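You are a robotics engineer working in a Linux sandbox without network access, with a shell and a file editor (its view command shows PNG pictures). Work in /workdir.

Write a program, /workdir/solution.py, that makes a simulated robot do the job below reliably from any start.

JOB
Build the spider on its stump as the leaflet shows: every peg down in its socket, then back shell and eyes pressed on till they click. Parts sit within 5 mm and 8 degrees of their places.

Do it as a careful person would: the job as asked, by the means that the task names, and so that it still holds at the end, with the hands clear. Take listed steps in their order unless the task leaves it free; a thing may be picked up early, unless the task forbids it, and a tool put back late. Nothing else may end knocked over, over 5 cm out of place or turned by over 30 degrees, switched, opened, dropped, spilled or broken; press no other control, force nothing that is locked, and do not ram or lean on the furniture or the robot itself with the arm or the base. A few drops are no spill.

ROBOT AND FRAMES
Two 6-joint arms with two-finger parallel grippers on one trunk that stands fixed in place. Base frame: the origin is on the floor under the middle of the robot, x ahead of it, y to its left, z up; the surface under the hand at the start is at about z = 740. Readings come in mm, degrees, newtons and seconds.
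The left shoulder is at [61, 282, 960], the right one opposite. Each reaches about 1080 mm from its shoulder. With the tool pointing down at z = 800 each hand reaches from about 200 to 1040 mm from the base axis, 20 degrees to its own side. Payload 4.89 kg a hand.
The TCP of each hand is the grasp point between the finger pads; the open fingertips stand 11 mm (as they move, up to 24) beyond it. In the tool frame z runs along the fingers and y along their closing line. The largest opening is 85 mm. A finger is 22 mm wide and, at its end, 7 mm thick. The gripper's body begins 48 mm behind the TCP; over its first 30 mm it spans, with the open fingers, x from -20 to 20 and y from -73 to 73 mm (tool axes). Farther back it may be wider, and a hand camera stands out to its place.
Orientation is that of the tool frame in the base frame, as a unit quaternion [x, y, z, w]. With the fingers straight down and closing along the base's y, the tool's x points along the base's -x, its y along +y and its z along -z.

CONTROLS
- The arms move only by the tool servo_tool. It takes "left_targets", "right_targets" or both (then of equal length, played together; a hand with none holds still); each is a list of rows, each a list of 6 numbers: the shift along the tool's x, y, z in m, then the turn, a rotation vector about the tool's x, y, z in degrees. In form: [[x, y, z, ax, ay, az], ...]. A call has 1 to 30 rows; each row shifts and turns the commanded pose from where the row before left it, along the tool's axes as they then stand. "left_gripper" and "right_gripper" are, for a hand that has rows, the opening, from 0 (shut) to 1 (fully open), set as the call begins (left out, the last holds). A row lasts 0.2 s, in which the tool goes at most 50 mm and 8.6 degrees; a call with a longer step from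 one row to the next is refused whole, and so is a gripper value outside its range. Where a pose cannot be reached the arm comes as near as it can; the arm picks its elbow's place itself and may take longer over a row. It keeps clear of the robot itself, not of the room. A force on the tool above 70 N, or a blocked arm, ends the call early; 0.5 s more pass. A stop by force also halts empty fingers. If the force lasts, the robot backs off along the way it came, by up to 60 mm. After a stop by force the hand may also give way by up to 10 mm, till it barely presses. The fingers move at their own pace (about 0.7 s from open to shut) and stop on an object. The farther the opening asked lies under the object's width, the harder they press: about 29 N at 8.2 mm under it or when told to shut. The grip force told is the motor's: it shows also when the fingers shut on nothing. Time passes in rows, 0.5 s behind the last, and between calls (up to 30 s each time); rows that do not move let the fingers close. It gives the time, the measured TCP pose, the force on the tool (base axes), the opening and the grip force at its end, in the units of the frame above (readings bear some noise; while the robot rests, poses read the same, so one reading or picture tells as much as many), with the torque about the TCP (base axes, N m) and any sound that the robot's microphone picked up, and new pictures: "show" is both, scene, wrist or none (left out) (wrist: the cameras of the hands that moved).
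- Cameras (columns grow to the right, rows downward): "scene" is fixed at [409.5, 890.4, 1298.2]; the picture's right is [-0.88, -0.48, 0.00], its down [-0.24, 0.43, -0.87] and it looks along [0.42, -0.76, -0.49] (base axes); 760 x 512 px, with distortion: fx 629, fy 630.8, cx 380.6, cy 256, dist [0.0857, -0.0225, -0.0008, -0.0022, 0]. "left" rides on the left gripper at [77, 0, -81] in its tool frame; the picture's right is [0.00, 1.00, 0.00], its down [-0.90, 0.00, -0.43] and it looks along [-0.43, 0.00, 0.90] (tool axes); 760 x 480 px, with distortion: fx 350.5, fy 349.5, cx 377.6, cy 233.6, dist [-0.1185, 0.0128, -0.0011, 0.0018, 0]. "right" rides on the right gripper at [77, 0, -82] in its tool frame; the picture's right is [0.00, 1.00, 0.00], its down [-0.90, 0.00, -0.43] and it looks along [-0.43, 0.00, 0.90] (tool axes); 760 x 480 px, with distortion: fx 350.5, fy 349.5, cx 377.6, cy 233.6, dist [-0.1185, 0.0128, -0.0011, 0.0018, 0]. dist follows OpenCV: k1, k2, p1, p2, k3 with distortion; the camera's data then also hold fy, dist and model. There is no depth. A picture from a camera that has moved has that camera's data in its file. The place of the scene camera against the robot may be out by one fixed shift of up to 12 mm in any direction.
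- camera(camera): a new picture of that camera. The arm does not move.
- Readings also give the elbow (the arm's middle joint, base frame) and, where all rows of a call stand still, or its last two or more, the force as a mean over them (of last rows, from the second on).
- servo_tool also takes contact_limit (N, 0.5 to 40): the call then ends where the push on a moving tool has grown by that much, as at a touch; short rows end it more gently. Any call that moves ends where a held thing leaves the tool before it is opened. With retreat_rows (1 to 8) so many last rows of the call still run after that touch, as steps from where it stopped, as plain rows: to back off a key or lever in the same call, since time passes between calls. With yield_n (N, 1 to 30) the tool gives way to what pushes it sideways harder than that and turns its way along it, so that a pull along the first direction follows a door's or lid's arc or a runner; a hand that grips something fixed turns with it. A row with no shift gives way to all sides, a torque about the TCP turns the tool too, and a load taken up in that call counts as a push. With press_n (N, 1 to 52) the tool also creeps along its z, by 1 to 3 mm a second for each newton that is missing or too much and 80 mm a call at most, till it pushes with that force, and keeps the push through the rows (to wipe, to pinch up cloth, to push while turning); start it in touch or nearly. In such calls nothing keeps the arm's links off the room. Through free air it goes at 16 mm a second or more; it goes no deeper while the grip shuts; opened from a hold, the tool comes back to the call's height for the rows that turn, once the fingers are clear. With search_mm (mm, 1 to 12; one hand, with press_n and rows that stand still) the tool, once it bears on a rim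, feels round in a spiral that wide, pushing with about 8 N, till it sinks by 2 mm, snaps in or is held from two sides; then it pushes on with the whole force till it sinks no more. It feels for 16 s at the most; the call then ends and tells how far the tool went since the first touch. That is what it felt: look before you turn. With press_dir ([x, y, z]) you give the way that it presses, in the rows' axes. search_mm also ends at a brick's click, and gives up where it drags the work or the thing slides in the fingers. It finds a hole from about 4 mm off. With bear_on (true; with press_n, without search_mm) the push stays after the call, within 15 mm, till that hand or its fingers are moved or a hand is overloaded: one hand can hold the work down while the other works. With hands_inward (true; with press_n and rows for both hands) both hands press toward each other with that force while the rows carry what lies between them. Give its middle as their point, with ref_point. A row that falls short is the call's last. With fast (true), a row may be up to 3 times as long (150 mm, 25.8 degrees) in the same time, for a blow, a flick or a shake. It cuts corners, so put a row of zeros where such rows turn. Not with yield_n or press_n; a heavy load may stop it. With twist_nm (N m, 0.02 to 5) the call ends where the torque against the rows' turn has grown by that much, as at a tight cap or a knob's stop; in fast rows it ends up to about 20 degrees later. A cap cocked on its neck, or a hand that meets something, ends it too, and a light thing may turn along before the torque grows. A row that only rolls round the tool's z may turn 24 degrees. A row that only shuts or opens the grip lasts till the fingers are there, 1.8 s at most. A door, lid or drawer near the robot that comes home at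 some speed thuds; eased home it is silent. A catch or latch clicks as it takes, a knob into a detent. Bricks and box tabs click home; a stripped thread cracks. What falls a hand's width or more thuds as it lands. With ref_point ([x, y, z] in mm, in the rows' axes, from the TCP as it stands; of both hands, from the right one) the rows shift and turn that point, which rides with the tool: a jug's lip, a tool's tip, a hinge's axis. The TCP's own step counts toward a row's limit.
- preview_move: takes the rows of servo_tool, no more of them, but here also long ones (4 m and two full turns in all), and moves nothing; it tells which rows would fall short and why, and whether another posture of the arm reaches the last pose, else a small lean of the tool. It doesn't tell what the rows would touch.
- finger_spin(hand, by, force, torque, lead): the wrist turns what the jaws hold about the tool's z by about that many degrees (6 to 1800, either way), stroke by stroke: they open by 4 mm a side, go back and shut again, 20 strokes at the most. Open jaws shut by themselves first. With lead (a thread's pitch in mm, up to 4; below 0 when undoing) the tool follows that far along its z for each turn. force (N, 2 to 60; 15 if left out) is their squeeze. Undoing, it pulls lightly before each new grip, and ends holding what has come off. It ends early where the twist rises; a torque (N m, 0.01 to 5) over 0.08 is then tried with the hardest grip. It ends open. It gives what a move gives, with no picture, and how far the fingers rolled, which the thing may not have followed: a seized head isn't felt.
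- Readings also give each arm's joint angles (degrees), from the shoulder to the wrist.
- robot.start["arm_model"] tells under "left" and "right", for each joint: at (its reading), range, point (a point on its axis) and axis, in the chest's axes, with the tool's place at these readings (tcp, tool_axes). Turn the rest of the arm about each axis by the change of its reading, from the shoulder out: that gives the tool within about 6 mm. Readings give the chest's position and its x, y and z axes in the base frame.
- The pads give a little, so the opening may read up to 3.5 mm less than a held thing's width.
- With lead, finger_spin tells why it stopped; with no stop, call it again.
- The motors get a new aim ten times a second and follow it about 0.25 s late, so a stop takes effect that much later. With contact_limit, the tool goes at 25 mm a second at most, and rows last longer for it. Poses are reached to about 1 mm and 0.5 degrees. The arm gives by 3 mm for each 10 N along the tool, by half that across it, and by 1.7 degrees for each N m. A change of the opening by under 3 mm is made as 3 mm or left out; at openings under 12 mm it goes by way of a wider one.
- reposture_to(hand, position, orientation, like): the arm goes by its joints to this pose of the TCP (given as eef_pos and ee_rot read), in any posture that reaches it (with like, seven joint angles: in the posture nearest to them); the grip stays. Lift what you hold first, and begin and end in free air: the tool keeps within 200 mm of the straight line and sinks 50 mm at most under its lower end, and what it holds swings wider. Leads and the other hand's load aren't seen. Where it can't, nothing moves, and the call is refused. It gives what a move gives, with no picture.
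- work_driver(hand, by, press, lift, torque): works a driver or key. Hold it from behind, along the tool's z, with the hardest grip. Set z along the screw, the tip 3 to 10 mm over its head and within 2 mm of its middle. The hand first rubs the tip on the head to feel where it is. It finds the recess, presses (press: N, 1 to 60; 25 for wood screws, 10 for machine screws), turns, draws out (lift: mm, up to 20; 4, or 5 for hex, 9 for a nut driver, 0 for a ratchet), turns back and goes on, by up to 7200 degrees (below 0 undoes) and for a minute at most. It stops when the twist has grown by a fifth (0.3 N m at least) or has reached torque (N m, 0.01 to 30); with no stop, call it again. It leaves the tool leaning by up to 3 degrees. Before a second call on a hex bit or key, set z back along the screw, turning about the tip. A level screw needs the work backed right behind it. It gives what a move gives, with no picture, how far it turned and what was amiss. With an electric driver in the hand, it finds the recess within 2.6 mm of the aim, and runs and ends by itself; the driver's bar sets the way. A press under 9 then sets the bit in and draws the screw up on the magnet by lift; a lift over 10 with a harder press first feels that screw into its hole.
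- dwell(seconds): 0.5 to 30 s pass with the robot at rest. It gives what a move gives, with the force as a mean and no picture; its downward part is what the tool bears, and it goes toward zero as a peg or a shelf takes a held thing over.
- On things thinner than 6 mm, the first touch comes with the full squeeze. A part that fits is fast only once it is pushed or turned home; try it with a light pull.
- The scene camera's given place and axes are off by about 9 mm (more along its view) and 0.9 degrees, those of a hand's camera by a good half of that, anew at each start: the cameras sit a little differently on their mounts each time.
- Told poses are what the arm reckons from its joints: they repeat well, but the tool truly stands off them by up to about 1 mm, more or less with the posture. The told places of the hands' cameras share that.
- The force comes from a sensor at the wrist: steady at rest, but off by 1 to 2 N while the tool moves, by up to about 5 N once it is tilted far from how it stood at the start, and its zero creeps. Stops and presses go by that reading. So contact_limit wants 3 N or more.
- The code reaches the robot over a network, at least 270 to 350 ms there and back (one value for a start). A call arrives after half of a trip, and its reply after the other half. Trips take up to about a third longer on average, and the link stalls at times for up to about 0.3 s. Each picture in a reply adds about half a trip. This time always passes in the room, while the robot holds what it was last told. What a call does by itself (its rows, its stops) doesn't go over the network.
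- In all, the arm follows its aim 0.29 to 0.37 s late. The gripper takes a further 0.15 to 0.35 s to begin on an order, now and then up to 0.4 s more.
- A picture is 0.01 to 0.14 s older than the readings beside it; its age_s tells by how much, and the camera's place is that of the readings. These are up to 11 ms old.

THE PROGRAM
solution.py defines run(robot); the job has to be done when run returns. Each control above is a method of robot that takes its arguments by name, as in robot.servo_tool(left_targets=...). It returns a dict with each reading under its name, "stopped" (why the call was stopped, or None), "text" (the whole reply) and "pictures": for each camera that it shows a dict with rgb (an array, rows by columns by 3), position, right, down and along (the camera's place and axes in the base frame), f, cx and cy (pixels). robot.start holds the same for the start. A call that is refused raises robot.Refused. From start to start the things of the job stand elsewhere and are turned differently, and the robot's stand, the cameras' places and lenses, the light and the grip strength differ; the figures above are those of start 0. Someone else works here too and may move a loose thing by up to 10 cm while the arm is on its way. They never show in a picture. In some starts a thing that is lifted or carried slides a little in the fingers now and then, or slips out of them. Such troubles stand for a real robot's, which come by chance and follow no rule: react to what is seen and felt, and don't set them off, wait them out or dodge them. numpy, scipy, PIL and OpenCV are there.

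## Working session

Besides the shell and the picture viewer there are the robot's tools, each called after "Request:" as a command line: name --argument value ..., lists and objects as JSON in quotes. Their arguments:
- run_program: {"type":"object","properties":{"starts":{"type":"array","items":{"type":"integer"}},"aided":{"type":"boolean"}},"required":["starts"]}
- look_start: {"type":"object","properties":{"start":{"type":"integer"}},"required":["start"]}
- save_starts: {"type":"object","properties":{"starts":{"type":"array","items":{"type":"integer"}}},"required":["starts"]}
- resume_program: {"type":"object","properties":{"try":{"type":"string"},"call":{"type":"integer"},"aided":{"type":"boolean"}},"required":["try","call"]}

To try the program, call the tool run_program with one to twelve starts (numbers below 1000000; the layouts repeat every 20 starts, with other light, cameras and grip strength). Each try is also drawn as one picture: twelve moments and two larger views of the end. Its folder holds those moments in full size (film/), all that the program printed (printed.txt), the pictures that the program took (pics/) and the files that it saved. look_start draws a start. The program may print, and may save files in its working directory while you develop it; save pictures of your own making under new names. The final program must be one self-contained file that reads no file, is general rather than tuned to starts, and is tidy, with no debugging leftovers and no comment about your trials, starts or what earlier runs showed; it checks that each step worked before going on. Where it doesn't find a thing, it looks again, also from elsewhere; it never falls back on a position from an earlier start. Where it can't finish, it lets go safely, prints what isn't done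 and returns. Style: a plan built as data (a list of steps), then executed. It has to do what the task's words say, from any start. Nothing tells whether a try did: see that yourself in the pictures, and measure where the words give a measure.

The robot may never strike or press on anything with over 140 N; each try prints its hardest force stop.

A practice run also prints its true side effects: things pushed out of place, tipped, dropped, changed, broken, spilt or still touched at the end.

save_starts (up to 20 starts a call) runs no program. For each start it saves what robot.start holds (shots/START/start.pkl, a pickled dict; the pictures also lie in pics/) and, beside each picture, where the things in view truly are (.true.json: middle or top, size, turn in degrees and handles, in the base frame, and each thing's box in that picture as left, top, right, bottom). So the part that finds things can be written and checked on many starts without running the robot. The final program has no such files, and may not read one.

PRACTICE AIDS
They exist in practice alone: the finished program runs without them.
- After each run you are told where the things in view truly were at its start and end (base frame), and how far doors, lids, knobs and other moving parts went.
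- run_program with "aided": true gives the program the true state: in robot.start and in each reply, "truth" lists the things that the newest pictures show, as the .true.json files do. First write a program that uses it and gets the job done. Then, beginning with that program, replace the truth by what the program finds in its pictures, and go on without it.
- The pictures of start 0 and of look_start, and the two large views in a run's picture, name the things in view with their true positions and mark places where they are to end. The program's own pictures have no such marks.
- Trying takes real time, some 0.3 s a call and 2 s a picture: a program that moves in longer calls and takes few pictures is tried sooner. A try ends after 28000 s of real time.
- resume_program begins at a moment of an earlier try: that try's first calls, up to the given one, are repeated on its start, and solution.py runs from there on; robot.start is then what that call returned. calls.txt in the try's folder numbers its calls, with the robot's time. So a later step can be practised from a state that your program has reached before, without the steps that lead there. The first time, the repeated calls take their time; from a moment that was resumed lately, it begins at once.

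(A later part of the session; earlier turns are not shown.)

View /workdir/runs/024_start105/film.png

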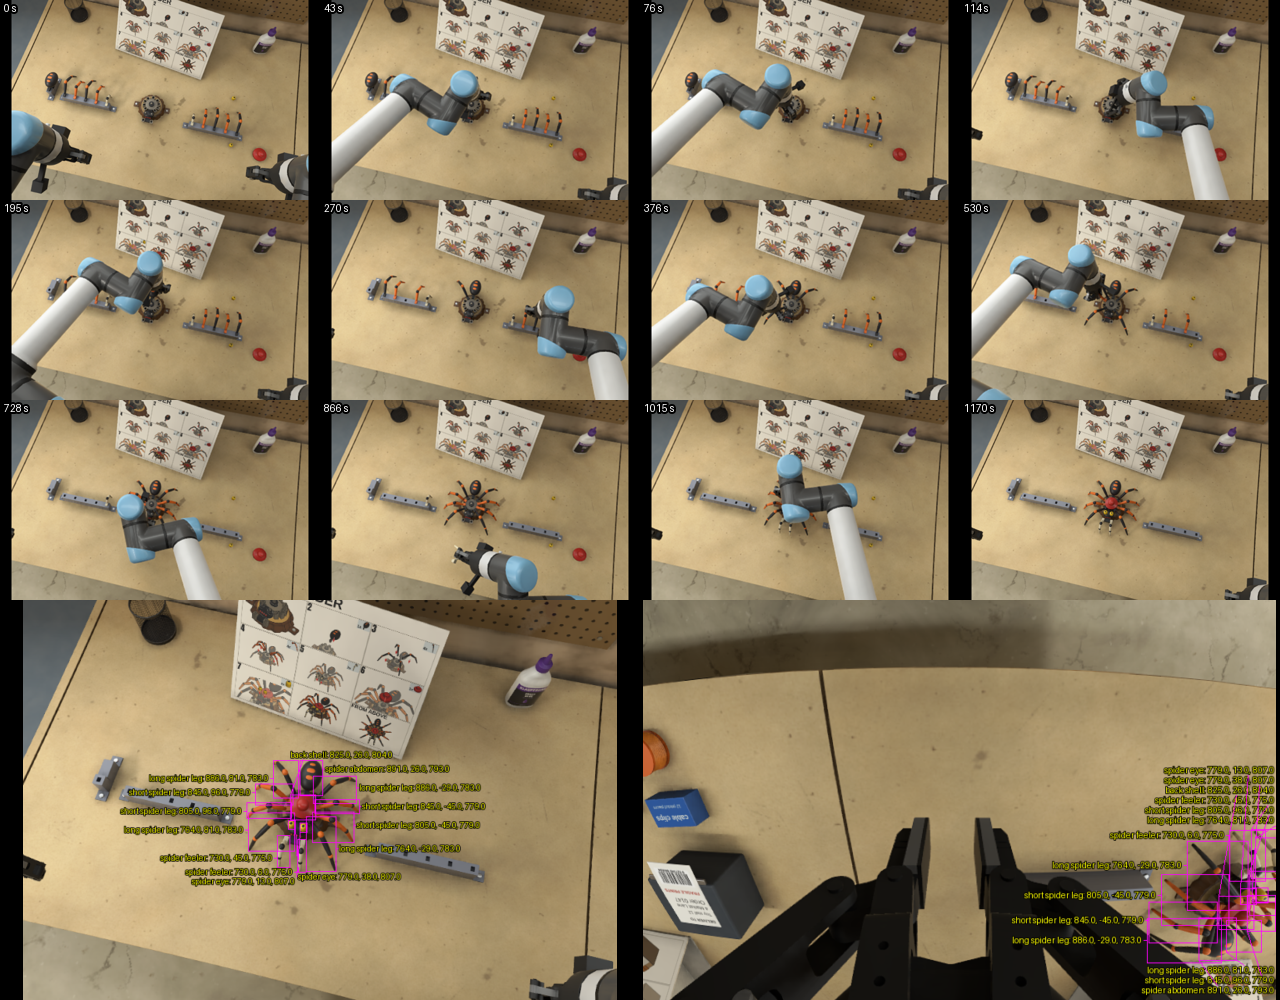

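Request:
run_program --starts '[109,110,111,112,113,114,115,116]'

```text
start 109: the program ran to its end; ended at 912 s after 374 calls; force stops 0; side effects: none; picture: runs/025_start109/film.png
truly, at the start (base frame, mm): long spider leg middle [832.0, 396.0, 783.0], turned 0.0 degrees; long spider leg middle [832.0, 486.0, 783.0], turned 0.0 degrees; long spider leg middle [832.0, -144.0, 783.0], turned 0.0 degrees; long spider leg middle [832.0, -234.0, 783.0], turned 0.0 degrees; short spider leg middle [823.0, 351.0, 779.0], turned 0.0 degrees; short spider leg middle [823.0, 441.0, 779.0], turned 0.0 degrees; short spider leg middle [823.0, -99.0, 779.0], turned 0.0 degrees; short spider leg middle [823.0, -189.0, 779.0], turned 0.0 degrees; spider feeler middle [803.0, 306.0, 775.0], turned 0.0 degrees; spider feeler middle [803.0, -54.0, 775.0], turned 0.0 degrees; spider abdomen middle [824.0, 556.0, 794.0], turned 0.0 degrees; back shell middle [924.0, -354.0, 755.0], turned -149.0 degrees; spider eye middle [752.0, -294.0, 748.0], turned -159.0 degrees; spider eye middle [644.0, -120.0, 748.0], turned -68.0 degrees
truly, at the end (base frame, mm): long spider leg middle [764.0, 181.0, 783.0], turned 138.0 degrees; long spider leg middle [886.0, 180.0, 783.0], turned 42.0 degrees; long spider leg middle [886.0, 70.0, 783.0], turned -42.0 degrees; long spider leg middle [764.0, 70.0, 783.0], turned -138.0 degrees; short spider leg middle [845.0, 196.0, 779.0], turned 74.0 degrees; short spider leg middle [805.0, 196.0, 779.0], turned 106.0 degrees; short spider leg middle [845.0, 55.0, 779.0], turned -74.0 degrees; short spider leg middle [805.0, 55.0, 779.0], turned -106.0 degrees; spider feeler middle [730.0, 106.0, 775.0], turned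 -174.0 degrees; spider feeler middle [730.0, 145.0, 775.0], turned 174.0 degrees; spider abdomen middle [891.0, 126.0, 793.0], turned 0.0 degrees; back shell middle [825.0, 126.0, 804.0], turned -119.0 degrees; spider eye middle [779.0, 138.0, 807.0], turned -143.0 degrees; spider eye middle [779.0, 113.0, 807.0], turned -143.0 degrees; shipping label middle [765.0, -708.0, 815.0], turned -90.0 degrees; clip box middle [658.0, -723.0, 754.0], turned -86.0 degrees
The spider is built.

start 110: the program ran to its end; ended at 1255 s after 479 calls; force stops 0; side effects: none; picture: runs/025_start110/film.png
truly, at the start (base frame, mm): long spider leg middle [832.0, 296.0, 783.0], turned 0.0 degrees; long spider leg middle [832.0, 386.0, 783.0], turned 0.0 degrees; long spider leg middle [832.0, -244.0, 783.0], turned 0.0 degrees; long spider leg middle [832.0, -334.0, 783.0], turned 0.0 degrees; short spider leg middle [823.0, 251.0, 779.0], turned 0.0 degrees; short spider leg middle [823.0, 341.0, 779.0], turned 0.0 degrees; short spider leg middle [823.0, -199.0, 779.0], turned 0.0 degrees; short spider leg middle [823.0, -289.0, 779.0], turned 0.0 degrees; spider feeler middle [803.0, 206.0, 775.0], turned 0.0 degrees; spider feeler middle [803.0, -154.0, 775.0], turned 0.0 degrees; spider abdomen middle [824.0, 456.0, 794.0], turned 0.0 degrees; back shell middle [649.0, -58.0, 755.0], turned -97.0 degrees; spider eye middle [716.0, 20.0, 748.0], turned 87.0 degrees; spider eye middle [903.0, -113.0, 748.0], turned 120.0 degrees
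truly, at the end (base frame, mm): long spider leg middle [886.0, 81.0, 783.0], turned 42.0 degrees; long spider leg middle [763.0, 81.0, 783.0], turned 138.0 degrees; long spider leg middle [764.0, -29.0, 783.0], turned -138.0 degrees; long spider leg middle [886.0, -30.0, 783.0], turned -42.0 degrees; short spider leg middle [805.0, 96.0, 779.0], turned 106.0 degrees; short spider leg middle [845.0, 96.0, 779.0], turned 74.0 degrees; short spider leg middle [804.0, -45.0, 779.0], turned -106.0 degrees; short spider leg middle [845.0, -45.0, 779.0], turned -74.0 degrees; spider feeler middle [730.0, 6.0, 775.0], turned -174.0 degrees; spider feeler middle [730.0, 45.0, 775.0], turned 174.0 degrees; spider abdomen middle [891.0, 26.0, 792.0], turned 0.0 degrees; back shell middle [825.0, 26.0, 804.0], turned -114.0 degrees; spider eye middle [779.0, 38.0, 807.0], turned 161.0 degrees; spider eye middle [779.0, 13.0, 807.0], turned -50.0 degrees
Trying again: the long leg is not to be seen in the fingers.
The spider is built.

start 111: the program ran to its end; ended at 1073 s after 439 calls; force stops 0; side effects: none; picture: runs/025_start111/film.png
truly, at the start (base frame, mm): long spider leg middle [832.0, 346.0, 783.0], turned 0.0 degrees; long spider leg middle [832.0, 436.0, 783.0], turned 0.0 degrees; long spider leg middle [832.0, -194.0, 783.0], turned 0.0 degrees; long spider leg middle [832.0, -284.0, 783.0], turned 0.0 degrees; short spider leg middle [823.0, 301.0, 779.0], turned 0.0 degrees; short spider leg middle [823.0, 391.0, 779.0], turned 0.0 degrees; short spider leg middle [823.0, -149.0, 779.0], turned 0.0 degrees; short spider leg middle [823.0, -239.0, 779.0], turned 0.0 degrees; spider feeler middle [803.0, 256.0, 775.0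], turned 0.0 degrees; spider feeler middle [803.0, -104.0, 775.0], turned 0.0 degrees; spider abdomen middle [824.0, 506.0, 794.0], turned 0.0 degrees; back shell middle [717.0, 6.0, 755.0], turned -78.0 degrees; spider eye middle [1015.0, -336.0, 748.0], turned 165.0 degrees; spider eye middle [929.0, -227.0, 748.0], turned 26.0 degrees
truly, at the end (base frame, mm): long spider leg middle [886.0, 21.0, 783.0], turned -42.0 degrees; long spider leg middle [886.0, 131.0, 783.0], turned 42.0 degrees; long spider leg middle [764.0, 21.0, 783.0], turned -138.0 degrees; long spider leg middle [764.0, 131.0, 783.0], turned 138.0 degrees; short spider leg middle [805.0, 146.0, 779.0], turned 106.0 degrees; short spider leg middle [845.0, 146.0, 779.0], turned 74.0 degrees; short spider leg middle [845.0, 5.0, 779.0], turned -74.0 degrees; short spider leg middle [805.0, 5.0, 779.0], turned -106.0 degrees; spider feeler middle [730.0, 56.0, 775.0], turned -174.0 degrees; spider feeler middle [730.0, 95.0, 775.0], turned 174.0 degrees; spider abdomen middle [891.0, 76.0, 793.0], turned 0.0 degrees; back shell middle [825.0, 76.0, 804.0], turned -99.0 degrees; spider eye middle [779.0, 63.0, 807.0], turned -123.0 degrees; spider eye middle [779.0, 88.0, 807.0], turned 83.0 degrees; shipping label middle [765.0, -758.0, 815.0], turned -90.0 degrees; clip box middle [658.0, -773.0, 754.0], turned -86.0 degrees
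Trying again: the back shell has slipped out of the fingers.
The spider is built.

start 112: the program ran to its end; ended at 1084 s after 434 calls; force stops 0; side effects: none; picture: runs/025_start112/film.png
truly, at the start (base frame, mm): long spider leg middle [832.0, 296.0, 783.0], turned 0.0 degrees; long spider leg middle [832.0, 386.0, 783.0], turned 0.0 degrees; long spider leg middle [832.0, -244.0, 783.0], turned 0.0 degrees; long spider leg middle [832.0, -334.0, 783.0], turned 0.0 degrees; short spider leg middle [823.0, 251.0, 779.0], turned 0.0 degrees; short spider leg middle [823.0, 341.0, 779.0], turned 0.0 degrees; short spider leg middle [823.0, -199.0, 779.0], turned 0.0 degrees; short spider leg middle [823.0, -289.0, 779.0], turned 0.0 degrees; spider feeler middle [803.0, 206.0, 775.0], turned 0.0 degrees; spider feeler middle [803.0, -154.0, 775.0], turned 0.0 degrees; spider abdomen middle [824.0, 456.0, 794.0], turned 0.0 degrees; back shell middle [907.0, -430.0, 755.0], turned -93.0 degrees; spider eye middle [654.0, -391.0, 748.0], turned 47.0 degrees; spider eye middle [976.0, -144.0, 748.0], turned -114.0 degrees
truly, at the end (base frame, mm): long spider leg middle [886.0, 81.0, 783.0], turned 42.0 degrees; long spider leg middle [764.0, 81.0, 783.0], turned 138.0 degrees; long spider leg middle [886.0, -29.0, 783.0], turned -42.0 degrees; long spider leg middle [764.0, -29.0, 783.0], turned -138.0 degrees; short spider leg middle [845.0, 96.0, 779.0], turned 74.0 degrees; short spider leg middle [805.0, 96.0, 779.0], turned 106.0 degrees; short spider leg middle [805.0, -44.0, 779.0], turned -106.0 degrees; short spider leg middle [845.0, -44.0, 779.0], turned -74.0 degrees; spider feeler middle [730.0, 7.0, 775.0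], turned -174.0 degrees; spider feeler middle [730.0, 46.0, 775.0], turned 174.0 degrees; spider abdomen middle [891.0, 26.0, 793.0], turned 0.0 degrees; back shell middle [825.0, 26.0, 804.0], turned -95.0 degrees; spider eye middle [779.0, 38.0, 807.0], turned 100.0 degrees; spider eye middle [779.0, 13.0, 807.0], turned 173.0 degrees
Trying again: the back shell has slipped out of the fingers.
Trying again: the back shell has slipped out of the fingers.
Trying again: the eye has slid in the fingers.
The spider is built.

start 113: the program ran to its end; ended at 928 s after 387 calls; force stops 0; side effects: none; picture: runs/025_start113/film.png
truly, at the start (base frame, mm): long spider leg middle [832.0, 246.0, 783.0], turned 0.0 degrees; long spider leg middle [832.0, 336.0, 783.0], turned 0.0 degrees; long spider leg middle [832.0, -294.0, 783.0], turned 0.0 degrees; long spider leg middle [832.0, -384.0, 783.0], turned 0.0 degrees; short spider leg middle [823.0, 201.0, 779.0], turned 0.0 degrees; short spider leg middle [823.0, 291.0, 779.0], turned 0.0 degrees; short spider leg middle [823.0, -249.0, 779.0], turned 0.0 degrees; short spider leg middle [823.0, -339.0, 779.0], turned 0.0 degrees; spider feeler middle [803.0, 156.0, 775.0], turned 0.0 degrees; spider feeler middle [803.0, -204.0, 775.0], turned 0.0 degrees; spider abdomen middle [824.0, 406.0, 794.0], turned 0.0 degrees; back shell middle [625.0, -419.0, 755.0], turned -135.0 degrees; spider eye middle [894.0, -422.0, 748.0], turned -38.0 degrees; spider eye middle [808.0, -475.0, 748.0], turned -104.0 degrees
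truly, at the end (base frame, mm): long spider leg middle [764.0, -79.0, 783.0], turned -138.0 degrees; long spider leg middle [886.0, 31.0, 783.0], turned 42.0 degrees; long spider leg middle [764.0, 31.0, 783.0], turned 138.0 degrees; long spider leg middle [886.0, -80.0, 783.0], turned -42.0 degrees; short spider leg middle [805.0, 46.0, 779.0], turned 106.0 degrees; short spider leg middle [845.0, 46.0, 779.0], turned 74.0 degrees; short spider leg middle [845.0, -95.0, 779.0], turned -74.0 degrees; short spider leg middle [804.0, -94.0, 779.0], turned -106.0 degrees; spider feeler middle [730.0, -43.0, 775.0], turned -174.0 degrees; spider feeler middle [730.0, -5.0, 775.0], turned 174.0 degrees; spider abdomen middle [891.0, -24.0, 793.0], turned 0.0 degrees; back shell middle [825.0, -24.0, 804.0], turned -135.0 degrees; spider eye middle [779.0, -12.0, 807.0], turned 37.0 degrees; spider eye middle [779.0, -37.0, 807.0], turned 174.0 degrees
The spider is built.

start 114: the program ran to its end; ended at 986 s after 424 calls; force stops 0; side effects: none; picture: runs/025_start114/film.png
truly, at the start (base frame, mm): long spider leg middle [832.0, 396.0, 783.0], turned 0.0 degrees; long spider leg middle [832.0, 486.0, 783.0], turned 0.0 degrees; long spider leg middle [832.0, -144.0, 783.0], turned 0.0 degrees; long spider leg middle [832.0, -234.0, 783.0], turned 0.0 degrees; short spider leg middle [823.0, 351.0, 779.0], turned 0.0 degrees; short spider leg middle [823.0, 441.0, 779.0], turned 0.0 degrees; short spider leg middle [823.0, -99.0, 779.0], turned 0.0 degrees; short spider leg middle [823.0, -189.0, 779.0], turned 0.0 degrees; spider feeler middle [803.0, 306.0, 775.0], turned 0.0 degrees; spider feeler middle [803.0, -54.0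, 775.0], turned 0.0 degrees; spider abdomen middle [824.0, 556.0, 794.0], turned 0.0 degrees; back shell middle [698.0, 37.0, 755.0], turned 143.0 degrees; spider eye middle [788.0, -332.0, 748.0], turned -119.0 degrees; spider eye middle [881.0, -274.0, 748.0], turned -83.0 degrees; spider leaflet middle [1041.0, 256.0, 873.0], turned -91.0 degrees
truly, at the end (base frame, mm): long spider leg middle [887.0, 181.0, 783.0], turned 42.0 degrees; long spider leg middle [764.0, 181.0, 783.0], turned 138.0 degrees; long spider leg middle [886.0, 70.0, 783.0], turned -43.0 degrees; long spider leg middle [764.0, 70.0, 783.0], turned -138.0 degrees; short spider leg middle [845.0, 196.0, 779.0], turned 74.0 degrees; short spider leg middle [805.0, 196.0, 779.0], turned 106.0 degrees; short spider leg middle [845.0, 55.0, 779.0], turned -74.0 degrees; short spider leg middle [805.0, 55.0, 779.0], turned -106.0 degrees; spider feeler middle [730.0, 107.0, 775.0], turned -174.0 degrees; spider feeler middle [730.0, 145.0, 775.0], turned 174.0 degrees; spider abdomen middle [891.0, 126.0, 793.0], turned 0.0 degrees; back shell middle [825.0, 126.0, 804.0], turned 128.0 degrees; spider eye middle [779.0, 113.0, 807.0], turned 173.0 degrees; spider eye middle [779.0, 138.0, 807.0], turned -22.0 degrees; shipping label middle [765.0, -708.0, 815.0], turned -90.0 degrees; clip box middle [658.0, -723.0, 754.0], turned -86.0 degrees
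The spider is built.

start 115: the program ran to its end; ended at 932 s after 375 calls; force stops 0; side effects: none; picture: runs/025_start115/film.png
truly, at the start (base frame, mm): long spider leg middle [832.0, 296.0, 783.0], turned 0.0 degrees; long spider leg middle [832.0, 386.0, 783.0], turned 0.0 degrees; long spider leg middle [832.0, -244.0, 783.0], turned 0.0 degrees; long spider leg middle [832.0, -334.0, 783.0], turned 0.0 degrees; short spider leg middle [823.0, 251.0, 779.0], turned 0.0 degrees; short spider leg middle [823.0, 341.0, 779.0], turned 0.0 degrees; short spider leg middle [823.0, -199.0, 779.0], turned 0.0 degrees; short spider leg middle [823.0, -289.0, 779.0], turned 0.0 degrees; spider feeler middle [803.0, 206.0, 775.0], turned 0.0 degrees; spider feeler middle [803.0, -154.0, 775.0], turned 0.0 degrees; spider abdomen middle [824.0, 456.0, 794.0], turned 0.0 degrees; back shell middle [678.0, -122.0, 755.0], turned -45.0 degrees; spider eye middle [601.0, -295.0, 748.0], turned -67.0 degrees; spider eye middle [1010.0, -258.0, 748.0], turned 10.0 degrees
truly, at the end (base frame, mm): long spider leg middle [886.0, -29.0, 783.0], turned -42.0 degrees; long spider leg middle [886.0, 81.0, 783.0], turned 42.0 degrees; long spider leg middle [764.0, 81.0, 783.0], turned 138.0 degrees; long spider leg middle [764.0, -29.0, 783.0], turned -138.0 degrees; short spider leg middle [845.0, 96.0, 779.0], turned 74.0 degrees; short spider leg middle [805.0, 96.0, 779.0], turned 106.0 degrees; short spider leg middle [845.0, -45.0, 779.0], turned -74.0 degrees; short spider leg middle [805.0, -45.0, 779.0], turned -106.0 degrees; spider feeler middle [730.0, 6.0, 775.0], turned -174.0 degrees; spider feeler middle [730.0, 45.0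, 775.0], turned 174.0 degrees; spider abdomen middle [891.0, 25.0, 793.0], turned 0.0 degrees; back shell middle [825.0, 26.0, 804.0], turned -60.0 degrees; spider eye middle [779.0, 38.0, 807.0], turned 8.0 degrees; spider eye middle [779.0, 13.0, 807.0], turned -59.0 degrees
The spider is built.

start 116: the program ran to its end; ended at 928 s after 373 calls; force stops 0; side effects: none; picture: runs/025_start116/film.png
truly, at the start (base frame, mm): long spider leg middle [832.0, 346.0, 783.0], turned 0.0 degrees; long spider leg middle [832.0, 436.0, 783.0], turned 0.0 degrees; long spider leg middle [832.0, -194.0, 783.0], turned 0.0 degrees; long spider leg middle [832.0, -284.0, 783.0], turned 0.0 degrees; short spider leg middle [823.0, 301.0, 779.0], turned 0.0 degrees; short spider leg middle [823.0, 391.0, 779.0], turned 0.0 degrees; short spider leg middle [823.0, -149.0, 779.0], turned 0.0 degrees; short spider leg middle [823.0, -239.0, 779.0], turned 0.0 degrees; spider feeler middle [803.0, 256.0, 775.0], turned 0.0 degrees; spider feeler middle [803.0, -104.0, 775.0], turned 0.0 degrees; spider abdomen middle [824.0, 506.0, 794.0], turned 0.0 degrees; back shell middle [924.0, -420.0, 755.0], turned 115.0 degrees; spider eye middle [832.0, -418.0, 748.0], turned 86.0 degrees; spider eye middle [879.0, -85.0, 748.0], turned 140.0 degrees
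truly, at the end (base frame, mm): long spider leg middle [886.0, 21.0, 783.0], turned -42.0 degrees; long spider leg middle [886.0, 131.0, 783.0], turned 42.0 degrees; long spider leg middle [764.0, 131.0, 783.0], turned 138.0 degrees; long spider leg middle [764.0, 21.0, 783.0], turned -138.0 degrees; short spider leg middle [845.0, 146.0, 779.0], turned 74.0 degrees; short spider leg middle [805.0, 146.0, 779.0], turned 106.0 degrees; short spider leg middle [845.0, 6.0, 779.0], turned -74.0 degrees; short spider leg middle [805.0, 6.0, 779.0], turned -106.0 degrees; spider feeler middle [730.0, 57.0, 775.0], turned -174.0 degrees; spider feeler middle [730.0, 95.0, 775.0], turned 174.0 degrees; spider abdomen middle [891.0, 76.0, 792.0], turned 0.0 degrees; back shell middle [825.0, 76.0, 804.0], turned 115.0 degrees; spider eye middle [779.0, 88.0, 807.0], turned 159.0 degrees; spider eye middle [779.0, 64.0, 807.0], turned 82.0 degrees; shipping label middle [765.0, -758.0, 815.0], turned -90.0 degrees; clip box middle [658.0, -773.0, 754.0], turned -86.0 degrees
The spider is built.
```

Request:
run_program --starts '[117,118,119,120,4242,7771,31410,90017]'

```text
start 117: the program ran to its end; ended at 1002 s after 417 calls; force stops 0; side effects: none; picture: runs/026_start117/film.png
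truly, at the start (base frame, mm): long spider leg middle [832.0, 246.0, 783.0], turned 0.0 degrees; long spider leg middle [832.0, 336.0, 783.0], turned 0.0 degrees; long spider leg middle [832.0, -294.0, 783.0], turned 0.0 degrees; long spider leg middle [832.0, -384.0, 783.0], turned 0.0 degrees; short spider leg middle [823.0, 201.0, 779.0], turned 0.0 degrees; short spider leg middle [823.0, 291.0, 779.0], turned 0.0 degrees; short spider leg middle [823.0, -249.0, 779.0], turned 0.0 degrees; short spider leg middle [823.0, -339.0, 779.0], turned 0.0 degrees; spider feeler middle [803.0, 156.0, 775.0], turned 0.0 degrees; spider feeler middle [803.0, -204.0, 775.0], turned 0.0 degrees; spider abdomen middle [824.0, 406.0, 794.0], turned 0.0 degrees; back shell middle [1087.0, -224.0, 755.0], turned -157.0 degrees; spider eye middle [808.0, -150.0, 748.0], turned 103.0 degrees; spider eye middle [834.0, -446.0, 748.0], turned 36.0 degrees
truly, at the end (base frame, mm): long spider leg middle [886.0, 31.0, 783.0], turned 42.0 degrees; long spider leg middle [764.0, -79.0, 783.0], turned -138.0 degrees; long spider leg middle [886.0, -79.0, 783.0], turned -42.0 degrees; long spider leg middle [764.0, 31.0, 783.0], turned 138.0 degrees; short spider leg middle [805.0, 46.0, 779.0], turned 106.0 degrees; short spider leg middle [845.0, 46.0, 779.0], turned 74.0 degrees; short spider leg middle [845.0, -95.0, 779.0], turned -74.0 degrees; short spider leg middle [804.0, -95.0, 779.0], turned -106.0 degrees; spider feeler middle [730.0, -44.0, 775.0], turned -174.0 degrees; spider feeler middle [730.0, -5.0, 775.0], turned 174.0 degrees; spider abdomen middle [891.0, -24.0, 792.0], turned 0.0 degrees; back shell middle [825.0, -24.0, 804.0], turned -156.0 degrees;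 spider eye middle [779.0, -37.0, 807.0], turned -10.0 degrees; spider eye middle [779.0, -12.0, 807.0], turned 110.0 degrees
The spider is built.

start 118: the program ran to its end; ended at 1199 s after 478 calls; force stops 0; side effects: none; picture: runs/026_start118/film.png
truly, at the start (base frame, mm): long spider leg middle [832.0, 396.0, 783.0], turned 0.0 degrees; long spider leg middle [832.0, 486.0, 783.0], turned 0.0 degrees; long spider leg middle [832.0, -144.0, 783.0], turned 0.0 degrees; long spider leg middle [832.0, -234.0, 783.0], turned 0.0 degrees; short spider leg middle [823.0, 351.0, 779.0], turned 0.0 degrees; short spider leg middle [823.0, 441.0, 779.0], turned 0.0 degrees; short spider leg middle [823.0, -99.0, 779.0], turned 0.0 degrees; short spider leg middle [823.0, -189.0, 779.0], turned 0.0 degrees; spider feeler middle [803.0, 306.0, 775.0], turned 0.0 degrees; spider feeler middle [803.0, -54.0, 775.0], turned 0.0 degrees; spider abdomen middle [824.0, 556.0, 794.0], turned 0.0 degrees; back shell middle [689.0, -254.0, 755.0], turned 79.0 degrees; spider eye middle [859.0, -264.0, 748.0], turned -171.0 degrees; spider eye middle [931.0, -264.0, 748.0], turned -111.0 degrees
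truly, at the end (base frame, mm): long spider leg middle [764.0, 180.0, 783.0], turned 138.0 degrees; long spider leg middle [886.0, 71.0, 783.0], turned -42.0 degrees; long spider leg middle [886.0, 181.0, 783.0], turned 42.0 degrees; long spider leg middle [764.0, 71.0, 783.0], turned -138.0 degrees; short spider leg middle [845.0, 196.0, 779.0], turned 74.0 degrees; short spider leg middle [805.0, 196.0, 779.0], turned 106.0 degrees; short spider leg middle [845.0, 55.0, 779.0], turned -74.0 degrees; short spider leg middle [805.0, 55.0, 779.0], turned -106.0 degrees; spider feeler middle [730.0, 106.0, 775.0], turned -174.0 degrees; spider feeler middle [730.0, 146.0, 775.0], turned 174.0 degrees; spider abdomen middle [891.0, 126.0, 792.0], turned 0.0 degrees; back shell middle [825.0, 126.0, 804.0], turned 109.0 degrees; spider eye middle [779.0, 113.0, 807.0], turned 112.0 degrees; spider eye middle [779.0, 138.0, 807.0], turned -52.0 degrees; clip box middle [658.0, -723.0, 754.0], turned -86.0 degrees; shipping label middle [765.0, -708.0, 815.0], turned -90.0 degrees
Trying again: the long leg has slipped out of the fingers.
Trying again: the eye has slid in the fingers.
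Trying again: the eye has slid in the fingers.
The spider is built.

start 119: the program ran to its end; ended at 1076 s after 430 calls; force stops 0; side effects: none; picture: runs/026_start119/film.png
truly, at the start (base frame, mm): long spider leg middle [832.0, 396.0, 783.0], turned 0.0 degrees; long spider leg middle [832.0, 486.0, 783.0], turned 0.0 degrees; long spider leg middle [832.0, -144.0, 783.0], turned 0.0 degrees; long spider leg middle [832.0, -234.0, 783.0], turned 0.0 degrees; short spider leg middle [823.0, 351.0, 779.0], turned 0.0 degrees; short spider leg middle [823.0, 441.0, 779.0], turned 0.0 degrees; short spider leg middle [823.0, -99.0, 779.0], turned 0.0 degrees; short spider leg middle [823.0, -189.0, 779.0], turned 0.0 degrees; spider feeler middle [803.0, 306.0, 775.0], turned 0.0 degrees; spider feeler middle [803.0, -54.0, 775.0], turned 0.0 degrees; spider abdomen middle [824.0, 556.0, 794.0], turned 0.0 degrees; back shell middle [682.0, -379.0, 755.0], turned 29.0 degrees; spider eye middle [960.0, -63.0, 748.0], turned -16.0 degrees; spider eye middle [878.0, 43.0, 748.0], turned -45.0 degrees
truly, at the end (base frame, mm): long spider leg middle [886.0, 70.0, 783.0], turned -42.0 degrees; long spider leg middle [764.0, 181.0, 783.0], turned 138.0 degrees; long spider leg middle [886.0, 181.0, 783.0], turned 42.0 degrees; long spider leg middle [764.0, 71.0, 783.0], turned -138.0 degrees; short spider leg middle [845.0, 196.0, 779.0], turned 74.0 degrees; short spider leg middle [805.0, 196.0, 779.0], turned 106.0 degrees; short spider leg middle [845.0, 55.0, 779.0], turned -74.0 degrees; short spider leg middle [804.0, 56.0, 779.0], turned -107.0 degrees; spider feeler middle [730.0, 107.0, 775.0], turned -174.0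 degrees; spider feeler middle [730.0, 145.0, 775.0], turned 174.0 degrees; spider abdomen middle [891.0, 126.0, 793.0], turned 0.0 degrees; back shell middle [825.0, 126.0, 804.0], turned -4.0 degrees; spider eye middle [779.0, 138.0, 807.0], turned 44.0 degrees; spider eye middle [779.0, 113.0, 807.0], turned -148.0 degrees; shipping label middle [765.0, -708.0, 815.0], turned -90.0 degrees; clip box middle [658.0, -723.0, 754.0], turned -86.0 degrees
Trying again: the back shell has slid in the fingers.
The spider is built.

start 120: the program ran to its end; ended at 929 s after 387 calls; force stops 0; side effects: none; picture: runs/026_start120/film.png
truly, at the start (base frame, mm): long spider leg middle [832.0, 396.0, 783.0], turned 0.0 degrees; long spider leg middle [832.0, 486.0, 783.0], turned 0.0 degrees; long spider leg middle [832.0, -144.0, 783.0], turned 0.0 degrees; long spider leg middle [832.0, -234.0, 783.0], turned 0.0 degrees; short spider leg middle [823.0, 351.0, 779.0], turned 0.0 degrees; short spider leg middle [823.0, 441.0, 779.0], turned 0.0 degrees; short spider leg middle [823.0, -99.0, 779.0], turned 0.0 degrees; short spider leg middle [823.0, -189.0, 779.0], turned 0.0 degrees; spider feeler middle [803.0, 306.0, 775.0], turned 0.0 degrees; spider feeler middle [803.0, -54.0, 775.0], turned 0.0 degrees; spider abdomen middle [824.0, 556.0, 794.0], turned 0.0 degrees; back shell middle [688.0, -291.0, 755.0], turned -36.0 degrees; spider eye middle [953.0, -306.0, 748.0], turned -24.0 degrees; spider eye middle [887.0, 5.0, 748.0], turned -48.0 degrees
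truly, at the end (base frame, mm): long spider leg middle [764.0, 181.0, 783.0], turned 138.0 degrees; long spider leg middle [886.0, 181.0, 783.0], turned 42.0 degrees; long spider leg middle [886.0, 71.0, 783.0], turned -42.0 degrees; long spider leg middle [764.0, 70.0, 783.0], turned -138.0 degrees; short spider leg middle [845.0, 196.0, 779.0], turned 74.0 degrees; short spider leg middle [805.0, 196.0, 779.0], turned 106.0 degrees; short spider leg middle [845.0, 55.0, 779.0], turned -74.0 degrees; short spider leg middle [805.0, 55.0, 779.0], turned -106.0 degrees; spider feeler middle [730.0, 106.0, 775.0], turned -174.0 degrees; spider feeler middle [730.0, 145.0, 775.0], turned 174.0 degrees; spider abdomen middle [891.0, 126.0, 793.0], turned 0.0 degrees; back shell middle [825.0, 126.0, 804.0], turned -36.0 degrees; spider eye middle [779.0, 138.0, 807.0], turned 38.0 degrees; spider eye middle [779.0, 113.0, 807.0], turned -124.0 degrees; shipping label middle [765.0, -708.0, 815.0], turned -90.0 degrees; clip box middle [658.0, -723.0, 754.0], turned -86.0 degrees
The spider is built.

start 4242: the program ran to its end; ended at 1069 s after 417 calls; force stops 0; side effects: none; picture: runs/026_start4242/film.png
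truly, at the start (base frame, mm): long spider leg middle [832.0, 196.0, 783.0], turned 0.0 degrees; long spider leg middle [832.0, 286.0, 783.0], turned 0.0 degrees; long spider leg middle [832.0, -344.0, 783.0], turned 0.0 degrees; long spider leg middle [832.0, -434.0, 783.0], turned 0.0 degrees; short spider leg middle [823.0, 151.0, 779.0], turned 0.0 degrees; short spider leg middle [823.0, 241.0, 779.0], turned 0.0 degrees; short spider leg middle [823.0, -299.0, 779.0], turned 0.0 degrees; short spider leg middle [823.0, -389.0, 779.0], turned 0.0 degrees; spider feeler middle [803.0, 106.0, 775.0], turned 0.0 degrees; spider feeler middle [803.0, -254.0, 775.0], turned 0.0 degrees; spider abdomen middle [824.0, 356.0, 794.0], turned 0.0 degrees; back shell middle [1039.0, -476.0, 755.0], turned 176.0 degrees; spider eye middle [840.0, -474.0, 748.0], turned 84.0 degrees; spider eye middle [898.0, -208.0, 748.0], turned -85.0 degrees
truly, at the end (base frame, mm): long spider leg middle [764.0, -129.0, 783.0], turned -138.0 degrees; long spider leg middle [764.0, -19.0, 783.0], turned 138.0 degrees; long spider leg middle [886.0, -129.0, 783.0], turned -42.0 degrees; long spider leg middle [886.0, -19.0, 783.0], turned 42.0 degrees; short spider leg middle [845.0, -4.0, 779.0], turned 74.0 degrees; short spider leg middle [805.0, -4.0, 779.0], turned 106.0 degrees; short spider leg middle [805.0, -144.0, 779.0], turned -106.0 degrees; short spider leg middle [846.0, -144.0, 779.0], turned -74.0 degrees; spider feeler middle [730.0, -94.0, 775.0], turned -174.0 degrees; spider feeler middle [730.0, -55.0, 775.0], turned 174.0 degrees; spider abdomen middle [891.0, -74.0, 792.0], turned 0.0 degrees; back shell middle [825.0, -74.0, 804.0], turned 161.0 degrees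; spider eye middle [779.0, -87.0, 807.0], turned 8.0 degrees; spider eye middle [779.0, -62.0, 807.0], turned -10.0 degrees
The spider is built.

start 7771: the program ran to its end; ended at 914 s after 390 calls; force stops 0; side effects: none; picture: runs/026_start7771/film.png
truly, at the start (base frame, mm): long spider leg middle [832.0, 346.0, 783.0], turned 0.0 degrees; long spider leg middle [832.0, 436.0, 783.0], turned 0.0 degrees; long spider leg middle [832.0, -194.0, 783.0], turned 0.0 degrees; long spider leg middle [832.0, -284.0, 783.0], turned 0.0 degrees; short spider leg middle [823.0, 301.0, 779.0], turned 0.0 degrees; short spider leg middle [823.0, 391.0, 779.0], turned 0.0 degrees; short spider leg middle [823.0, -149.0, 779.0], turned 0.0 degrees; short spider leg middle [823.0, -239.0, 779.0], turned 0.0 degrees; spider feeler middle [803.0, 256.0, 775.0], turned 0.0 degrees; spider feeler middle [803.0, -104.0, 775.0], turned 0.0 degrees; spider abdomen middle [824.0, 506.0, 794.0], turned 0.0 degrees; back shell middle [717.0, 7.0, 755.0], turned -78.0 degrees; spider eye middle [1015.0, -336.0, 748.0], turned 165.0 degrees; spider eye middle [929.0, -226.0, 748.0], turned 26.0 degrees
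truly, at the end (base frame, mm): long spider leg middle [886.0, 21.0, 783.0], turned -42.0 degrees; long spider leg middle [886.0, 131.0, 783.0], turned 42.0 degrees; long spider leg middle [764.0, 131.0, 783.0], turned 138.0 degrees; long spider leg middle [764.0, 21.0, 783.0], turned -138.0 degrees; short spider leg middle [845.0, 146.0, 779.0], turned 74.0 degrees; short spider leg middle [805.0, 146.0, 779.0], turned 106.0 degrees; short spider leg middle [805.0, 6.0, 779.0], turned -106.0 degrees; short spider leg middle [845.0, 6.0, 779.0], turned -74.0 degrees; spider feeler middle [730.0, 56.0, 775.0], turned -174.0 degrees; spider feeler middle [730.0, 95.0, 775.0], turned 174.0 degrees; spider abdomen middle [891.0, 76.0, 792.0], turned 0.0 degrees; back shell middle [825.0, 76.0, 804.0], turned -108.0 degrees; spider eye middle [779.0, 64.0, 807.0], turned -109.0 degrees; spider eye middle [779.0, 88.0, 807.0], turned 98.0 degrees; shipping label middle [765.0, -758.0, 815.0], turned -90.0 degrees; clip box middle [658.0, -773.0, 754.0], turned -86.0 degrees
The spider is built.

start 31410: the program ran to its end; ended at 1036 s after 443 calls; force stops 0; side effects: none; picture: runs/026_start31410/film.png
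truly, at the start (base frame, mm): long spider leg middle [832.0, 296.0, 783.0], turned 0.0 degrees; long spider leg middle [832.0, 386.0, 783.0], turned 0.0 degrees; long spider leg middle [832.0, -244.0, 783.0], turned 0.0 degrees; long spider leg middle [832.0, -334.0, 783.0], turned 0.0 degrees; short spider leg middle [823.0, 251.0, 779.0], turned 0.0 degrees; short spider leg middle [823.0, 341.0, 779.0], turned 0.0 degrees; short spider leg middle [823.0, -199.0, 779.0], turned 0.0 degrees; short spider leg middle [823.0, -289.0, 779.0], turned 0.0 degrees; spider feeler middle [803.0, 206.0, 775.0], turned 0.0 degrees; spider feeler middle [803.0, -154.0, 775.0], turned 0.0 degrees; spider abdomen middle [824.0, 456.0, 794.0], turned 0.0 degrees; back shell middle [649.0, -58.0, 755.0], turned -97.0 degrees; spider eye middle [716.0, 20.0, 748.0], turned 87.0 degrees; spider eye middle [903.0, -113.0, 748.0], turned 120.0 degrees
truly, at the end (base frame, mm): long spider leg middle [886.0, -29.0, 783.0], turned -42.0 degrees; long spider leg middle [886.0, 81.0, 783.0], turned 42.0 degrees; long spider leg middle [764.0, -29.0, 783.0], turned -138.0 degrees; long spider leg middle [764.0, 80.0, 783.0], turned 138.0 degrees; short spider leg middle [805.0, 96.0, 779.0], turned 106.0 degrees; short spider leg middle [845.0, 96.0, 779.0], turned 74.0 degrees; short spider leg middle [845.0, -45.0, 779.0], turned -74.0 degrees; short spider leg middle [804.0, -44.0, 779.0], turned -106.0 degrees; spider feeler middle [730.0, 7.0, 775.0], turned -174.0 degrees; spider feeler middle [730.0, 45.0, 775.0], turned 174.0 degrees; spider abdomen middle [891.0, 25.0, 792.0], turned 0.0 degrees; back shell middle [825.0, 26.0, 804.0], turned -112.0 degrees; spider eye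 middle [779.0, 38.0, 807.0], turned 161.0 degrees; spider eye middle [779.0, 13.0, 807.0], turned 134.0 degrees
The spider is built.

start 90017: the program ran to its end; ended at 1016 s after 405 calls; force stops 0; side effects: none; picture: runs/026_start90017/film.png
truly, at the start (base frame, mm): long spider leg middle [832.0, 246.0, 783.0], turned 0.0 degrees; long spider leg middle [832.0, 336.0, 783.0], turned 0.0 degrees; long spider leg middle [832.0, -294.0, 783.0], turned 0.0 degrees; long spider leg middle [832.0, -384.0, 783.0], turned 0.0 degrees; short spider leg middle [823.0, 201.0, 779.0], turned 0.0 degrees; short spider leg middle [823.0, 291.0, 779.0], turned 0.0 degrees; short spider leg middle [823.0, -249.0, 779.0], turned 0.0 degrees; short spider leg middle [823.0, -339.0, 779.0], turned 0.0 degrees; spider feeler middle [803.0, 156.0, 775.0], turned 0.0 degrees; spider feeler middle [803.0, -204.0, 775.0], turned 0.0 degrees; spider abdomen middle [824.0, 406.0, 794.0], turned 0.0 degrees; back shell middle [1087.0, -224.0, 755.0], turned -157.0 degrees; spider eye middle [808.0, -150.0, 748.0], turned 103.0 degrees; spider eye middle [834.0, -446.0, 748.0], turned 36.0 degrees
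truly, at the end (base frame, mm): long spider leg middle [886.0, 30.0, 783.0], turned 42.0 degrees; long spider leg middle [764.0, 31.0, 783.0], turned 138.0 degrees; long spider leg middle [764.0, -79.0, 783.0], turned -138.0 degrees; long spider leg middle [886.0, -79.0, 783.0], turned -42.0 degrees; short spider leg middle [845.0, 46.0, 779.0], turned 74.0 degrees; short spider leg middle [805.0, 46.0, 779.0], turned 106.0 degrees; short spider leg middle [804.0, -94.0, 779.0], turned -106.0 degrees; short spider leg middle [845.0, -95.0, 779.0], turned -74.0 degrees; spider feeler middle [730.0, -44.0, 775.0], turned -174.0 degrees; spider feeler middle [730.0, -5.0, 775.0], turned 174.0 degrees; spider abdomen middle [891.0, -24.0, 793.0], turned 0.0 degrees; back shell middle [825.0, -24.0, 804.0], turned 174.0 degrees; spider eye middle [779.0, -12.0, 807.0], turned 134.0 degrees; spider eye middle [779.0, -37.0, 807.0], turned -41.0 degrees
The spider is built.
```

```bash
cd /workdir && ls -l solution.py && wc -l solution.py && python3 -m py_compile solution.py && echo compiled && head -30 solution.py && grep -nE "open\(|pickle|imwrite|imread|truth|\.save\(" solution.py | head
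```

```text
-rw-r--r-- 1 agent agent 78259 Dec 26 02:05 solution.py
1686 solution.py
compiled
"""Build the spider on its stump: the abdomen, legs and feelers pegged in, then the back shell and eyes clicked on.

Everything is found with the hands' cameras, by searching for each kind's colours and fitting its outline; the
cameras' mounts are learnt on the stump first. A part is held over its seat so that one picture shows both, eased
in by feel, and checked by sight or by its click. What has been moved, has slid or has fallen is found again.

Poses are 4x4 matrices in the base frame, in mm and degrees. The steps are listed in PLAN, at the end.
"""

import contextlib
import functools
import itertools
from collections import namedtuple

import cv2
import numpy as np
from scipy.ndimage import binary_dilation, map_coordinates, uniform_filter
from scipy.optimize import least_squares, linear_sum_assignment
from scipy.spatial import ConvexHull, cKDTree
from scipy.spatial.transform import Rotation


# ---------------------------------------------------------------- geometry

def frame(pos=(0, 0, 0), yaw=0.0, pitch=0.0, roll=0.0):
    """A 4x4 pose from a place and turns about z, then the new y, then the new x."""
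    T = np.eye(4)
    T[:3, :3] = Rotation.from_euler("ZYX", [yaw, pitch, roll], degrees=True).as_matrix()
    T[:3, 3] = pos
    return T
```

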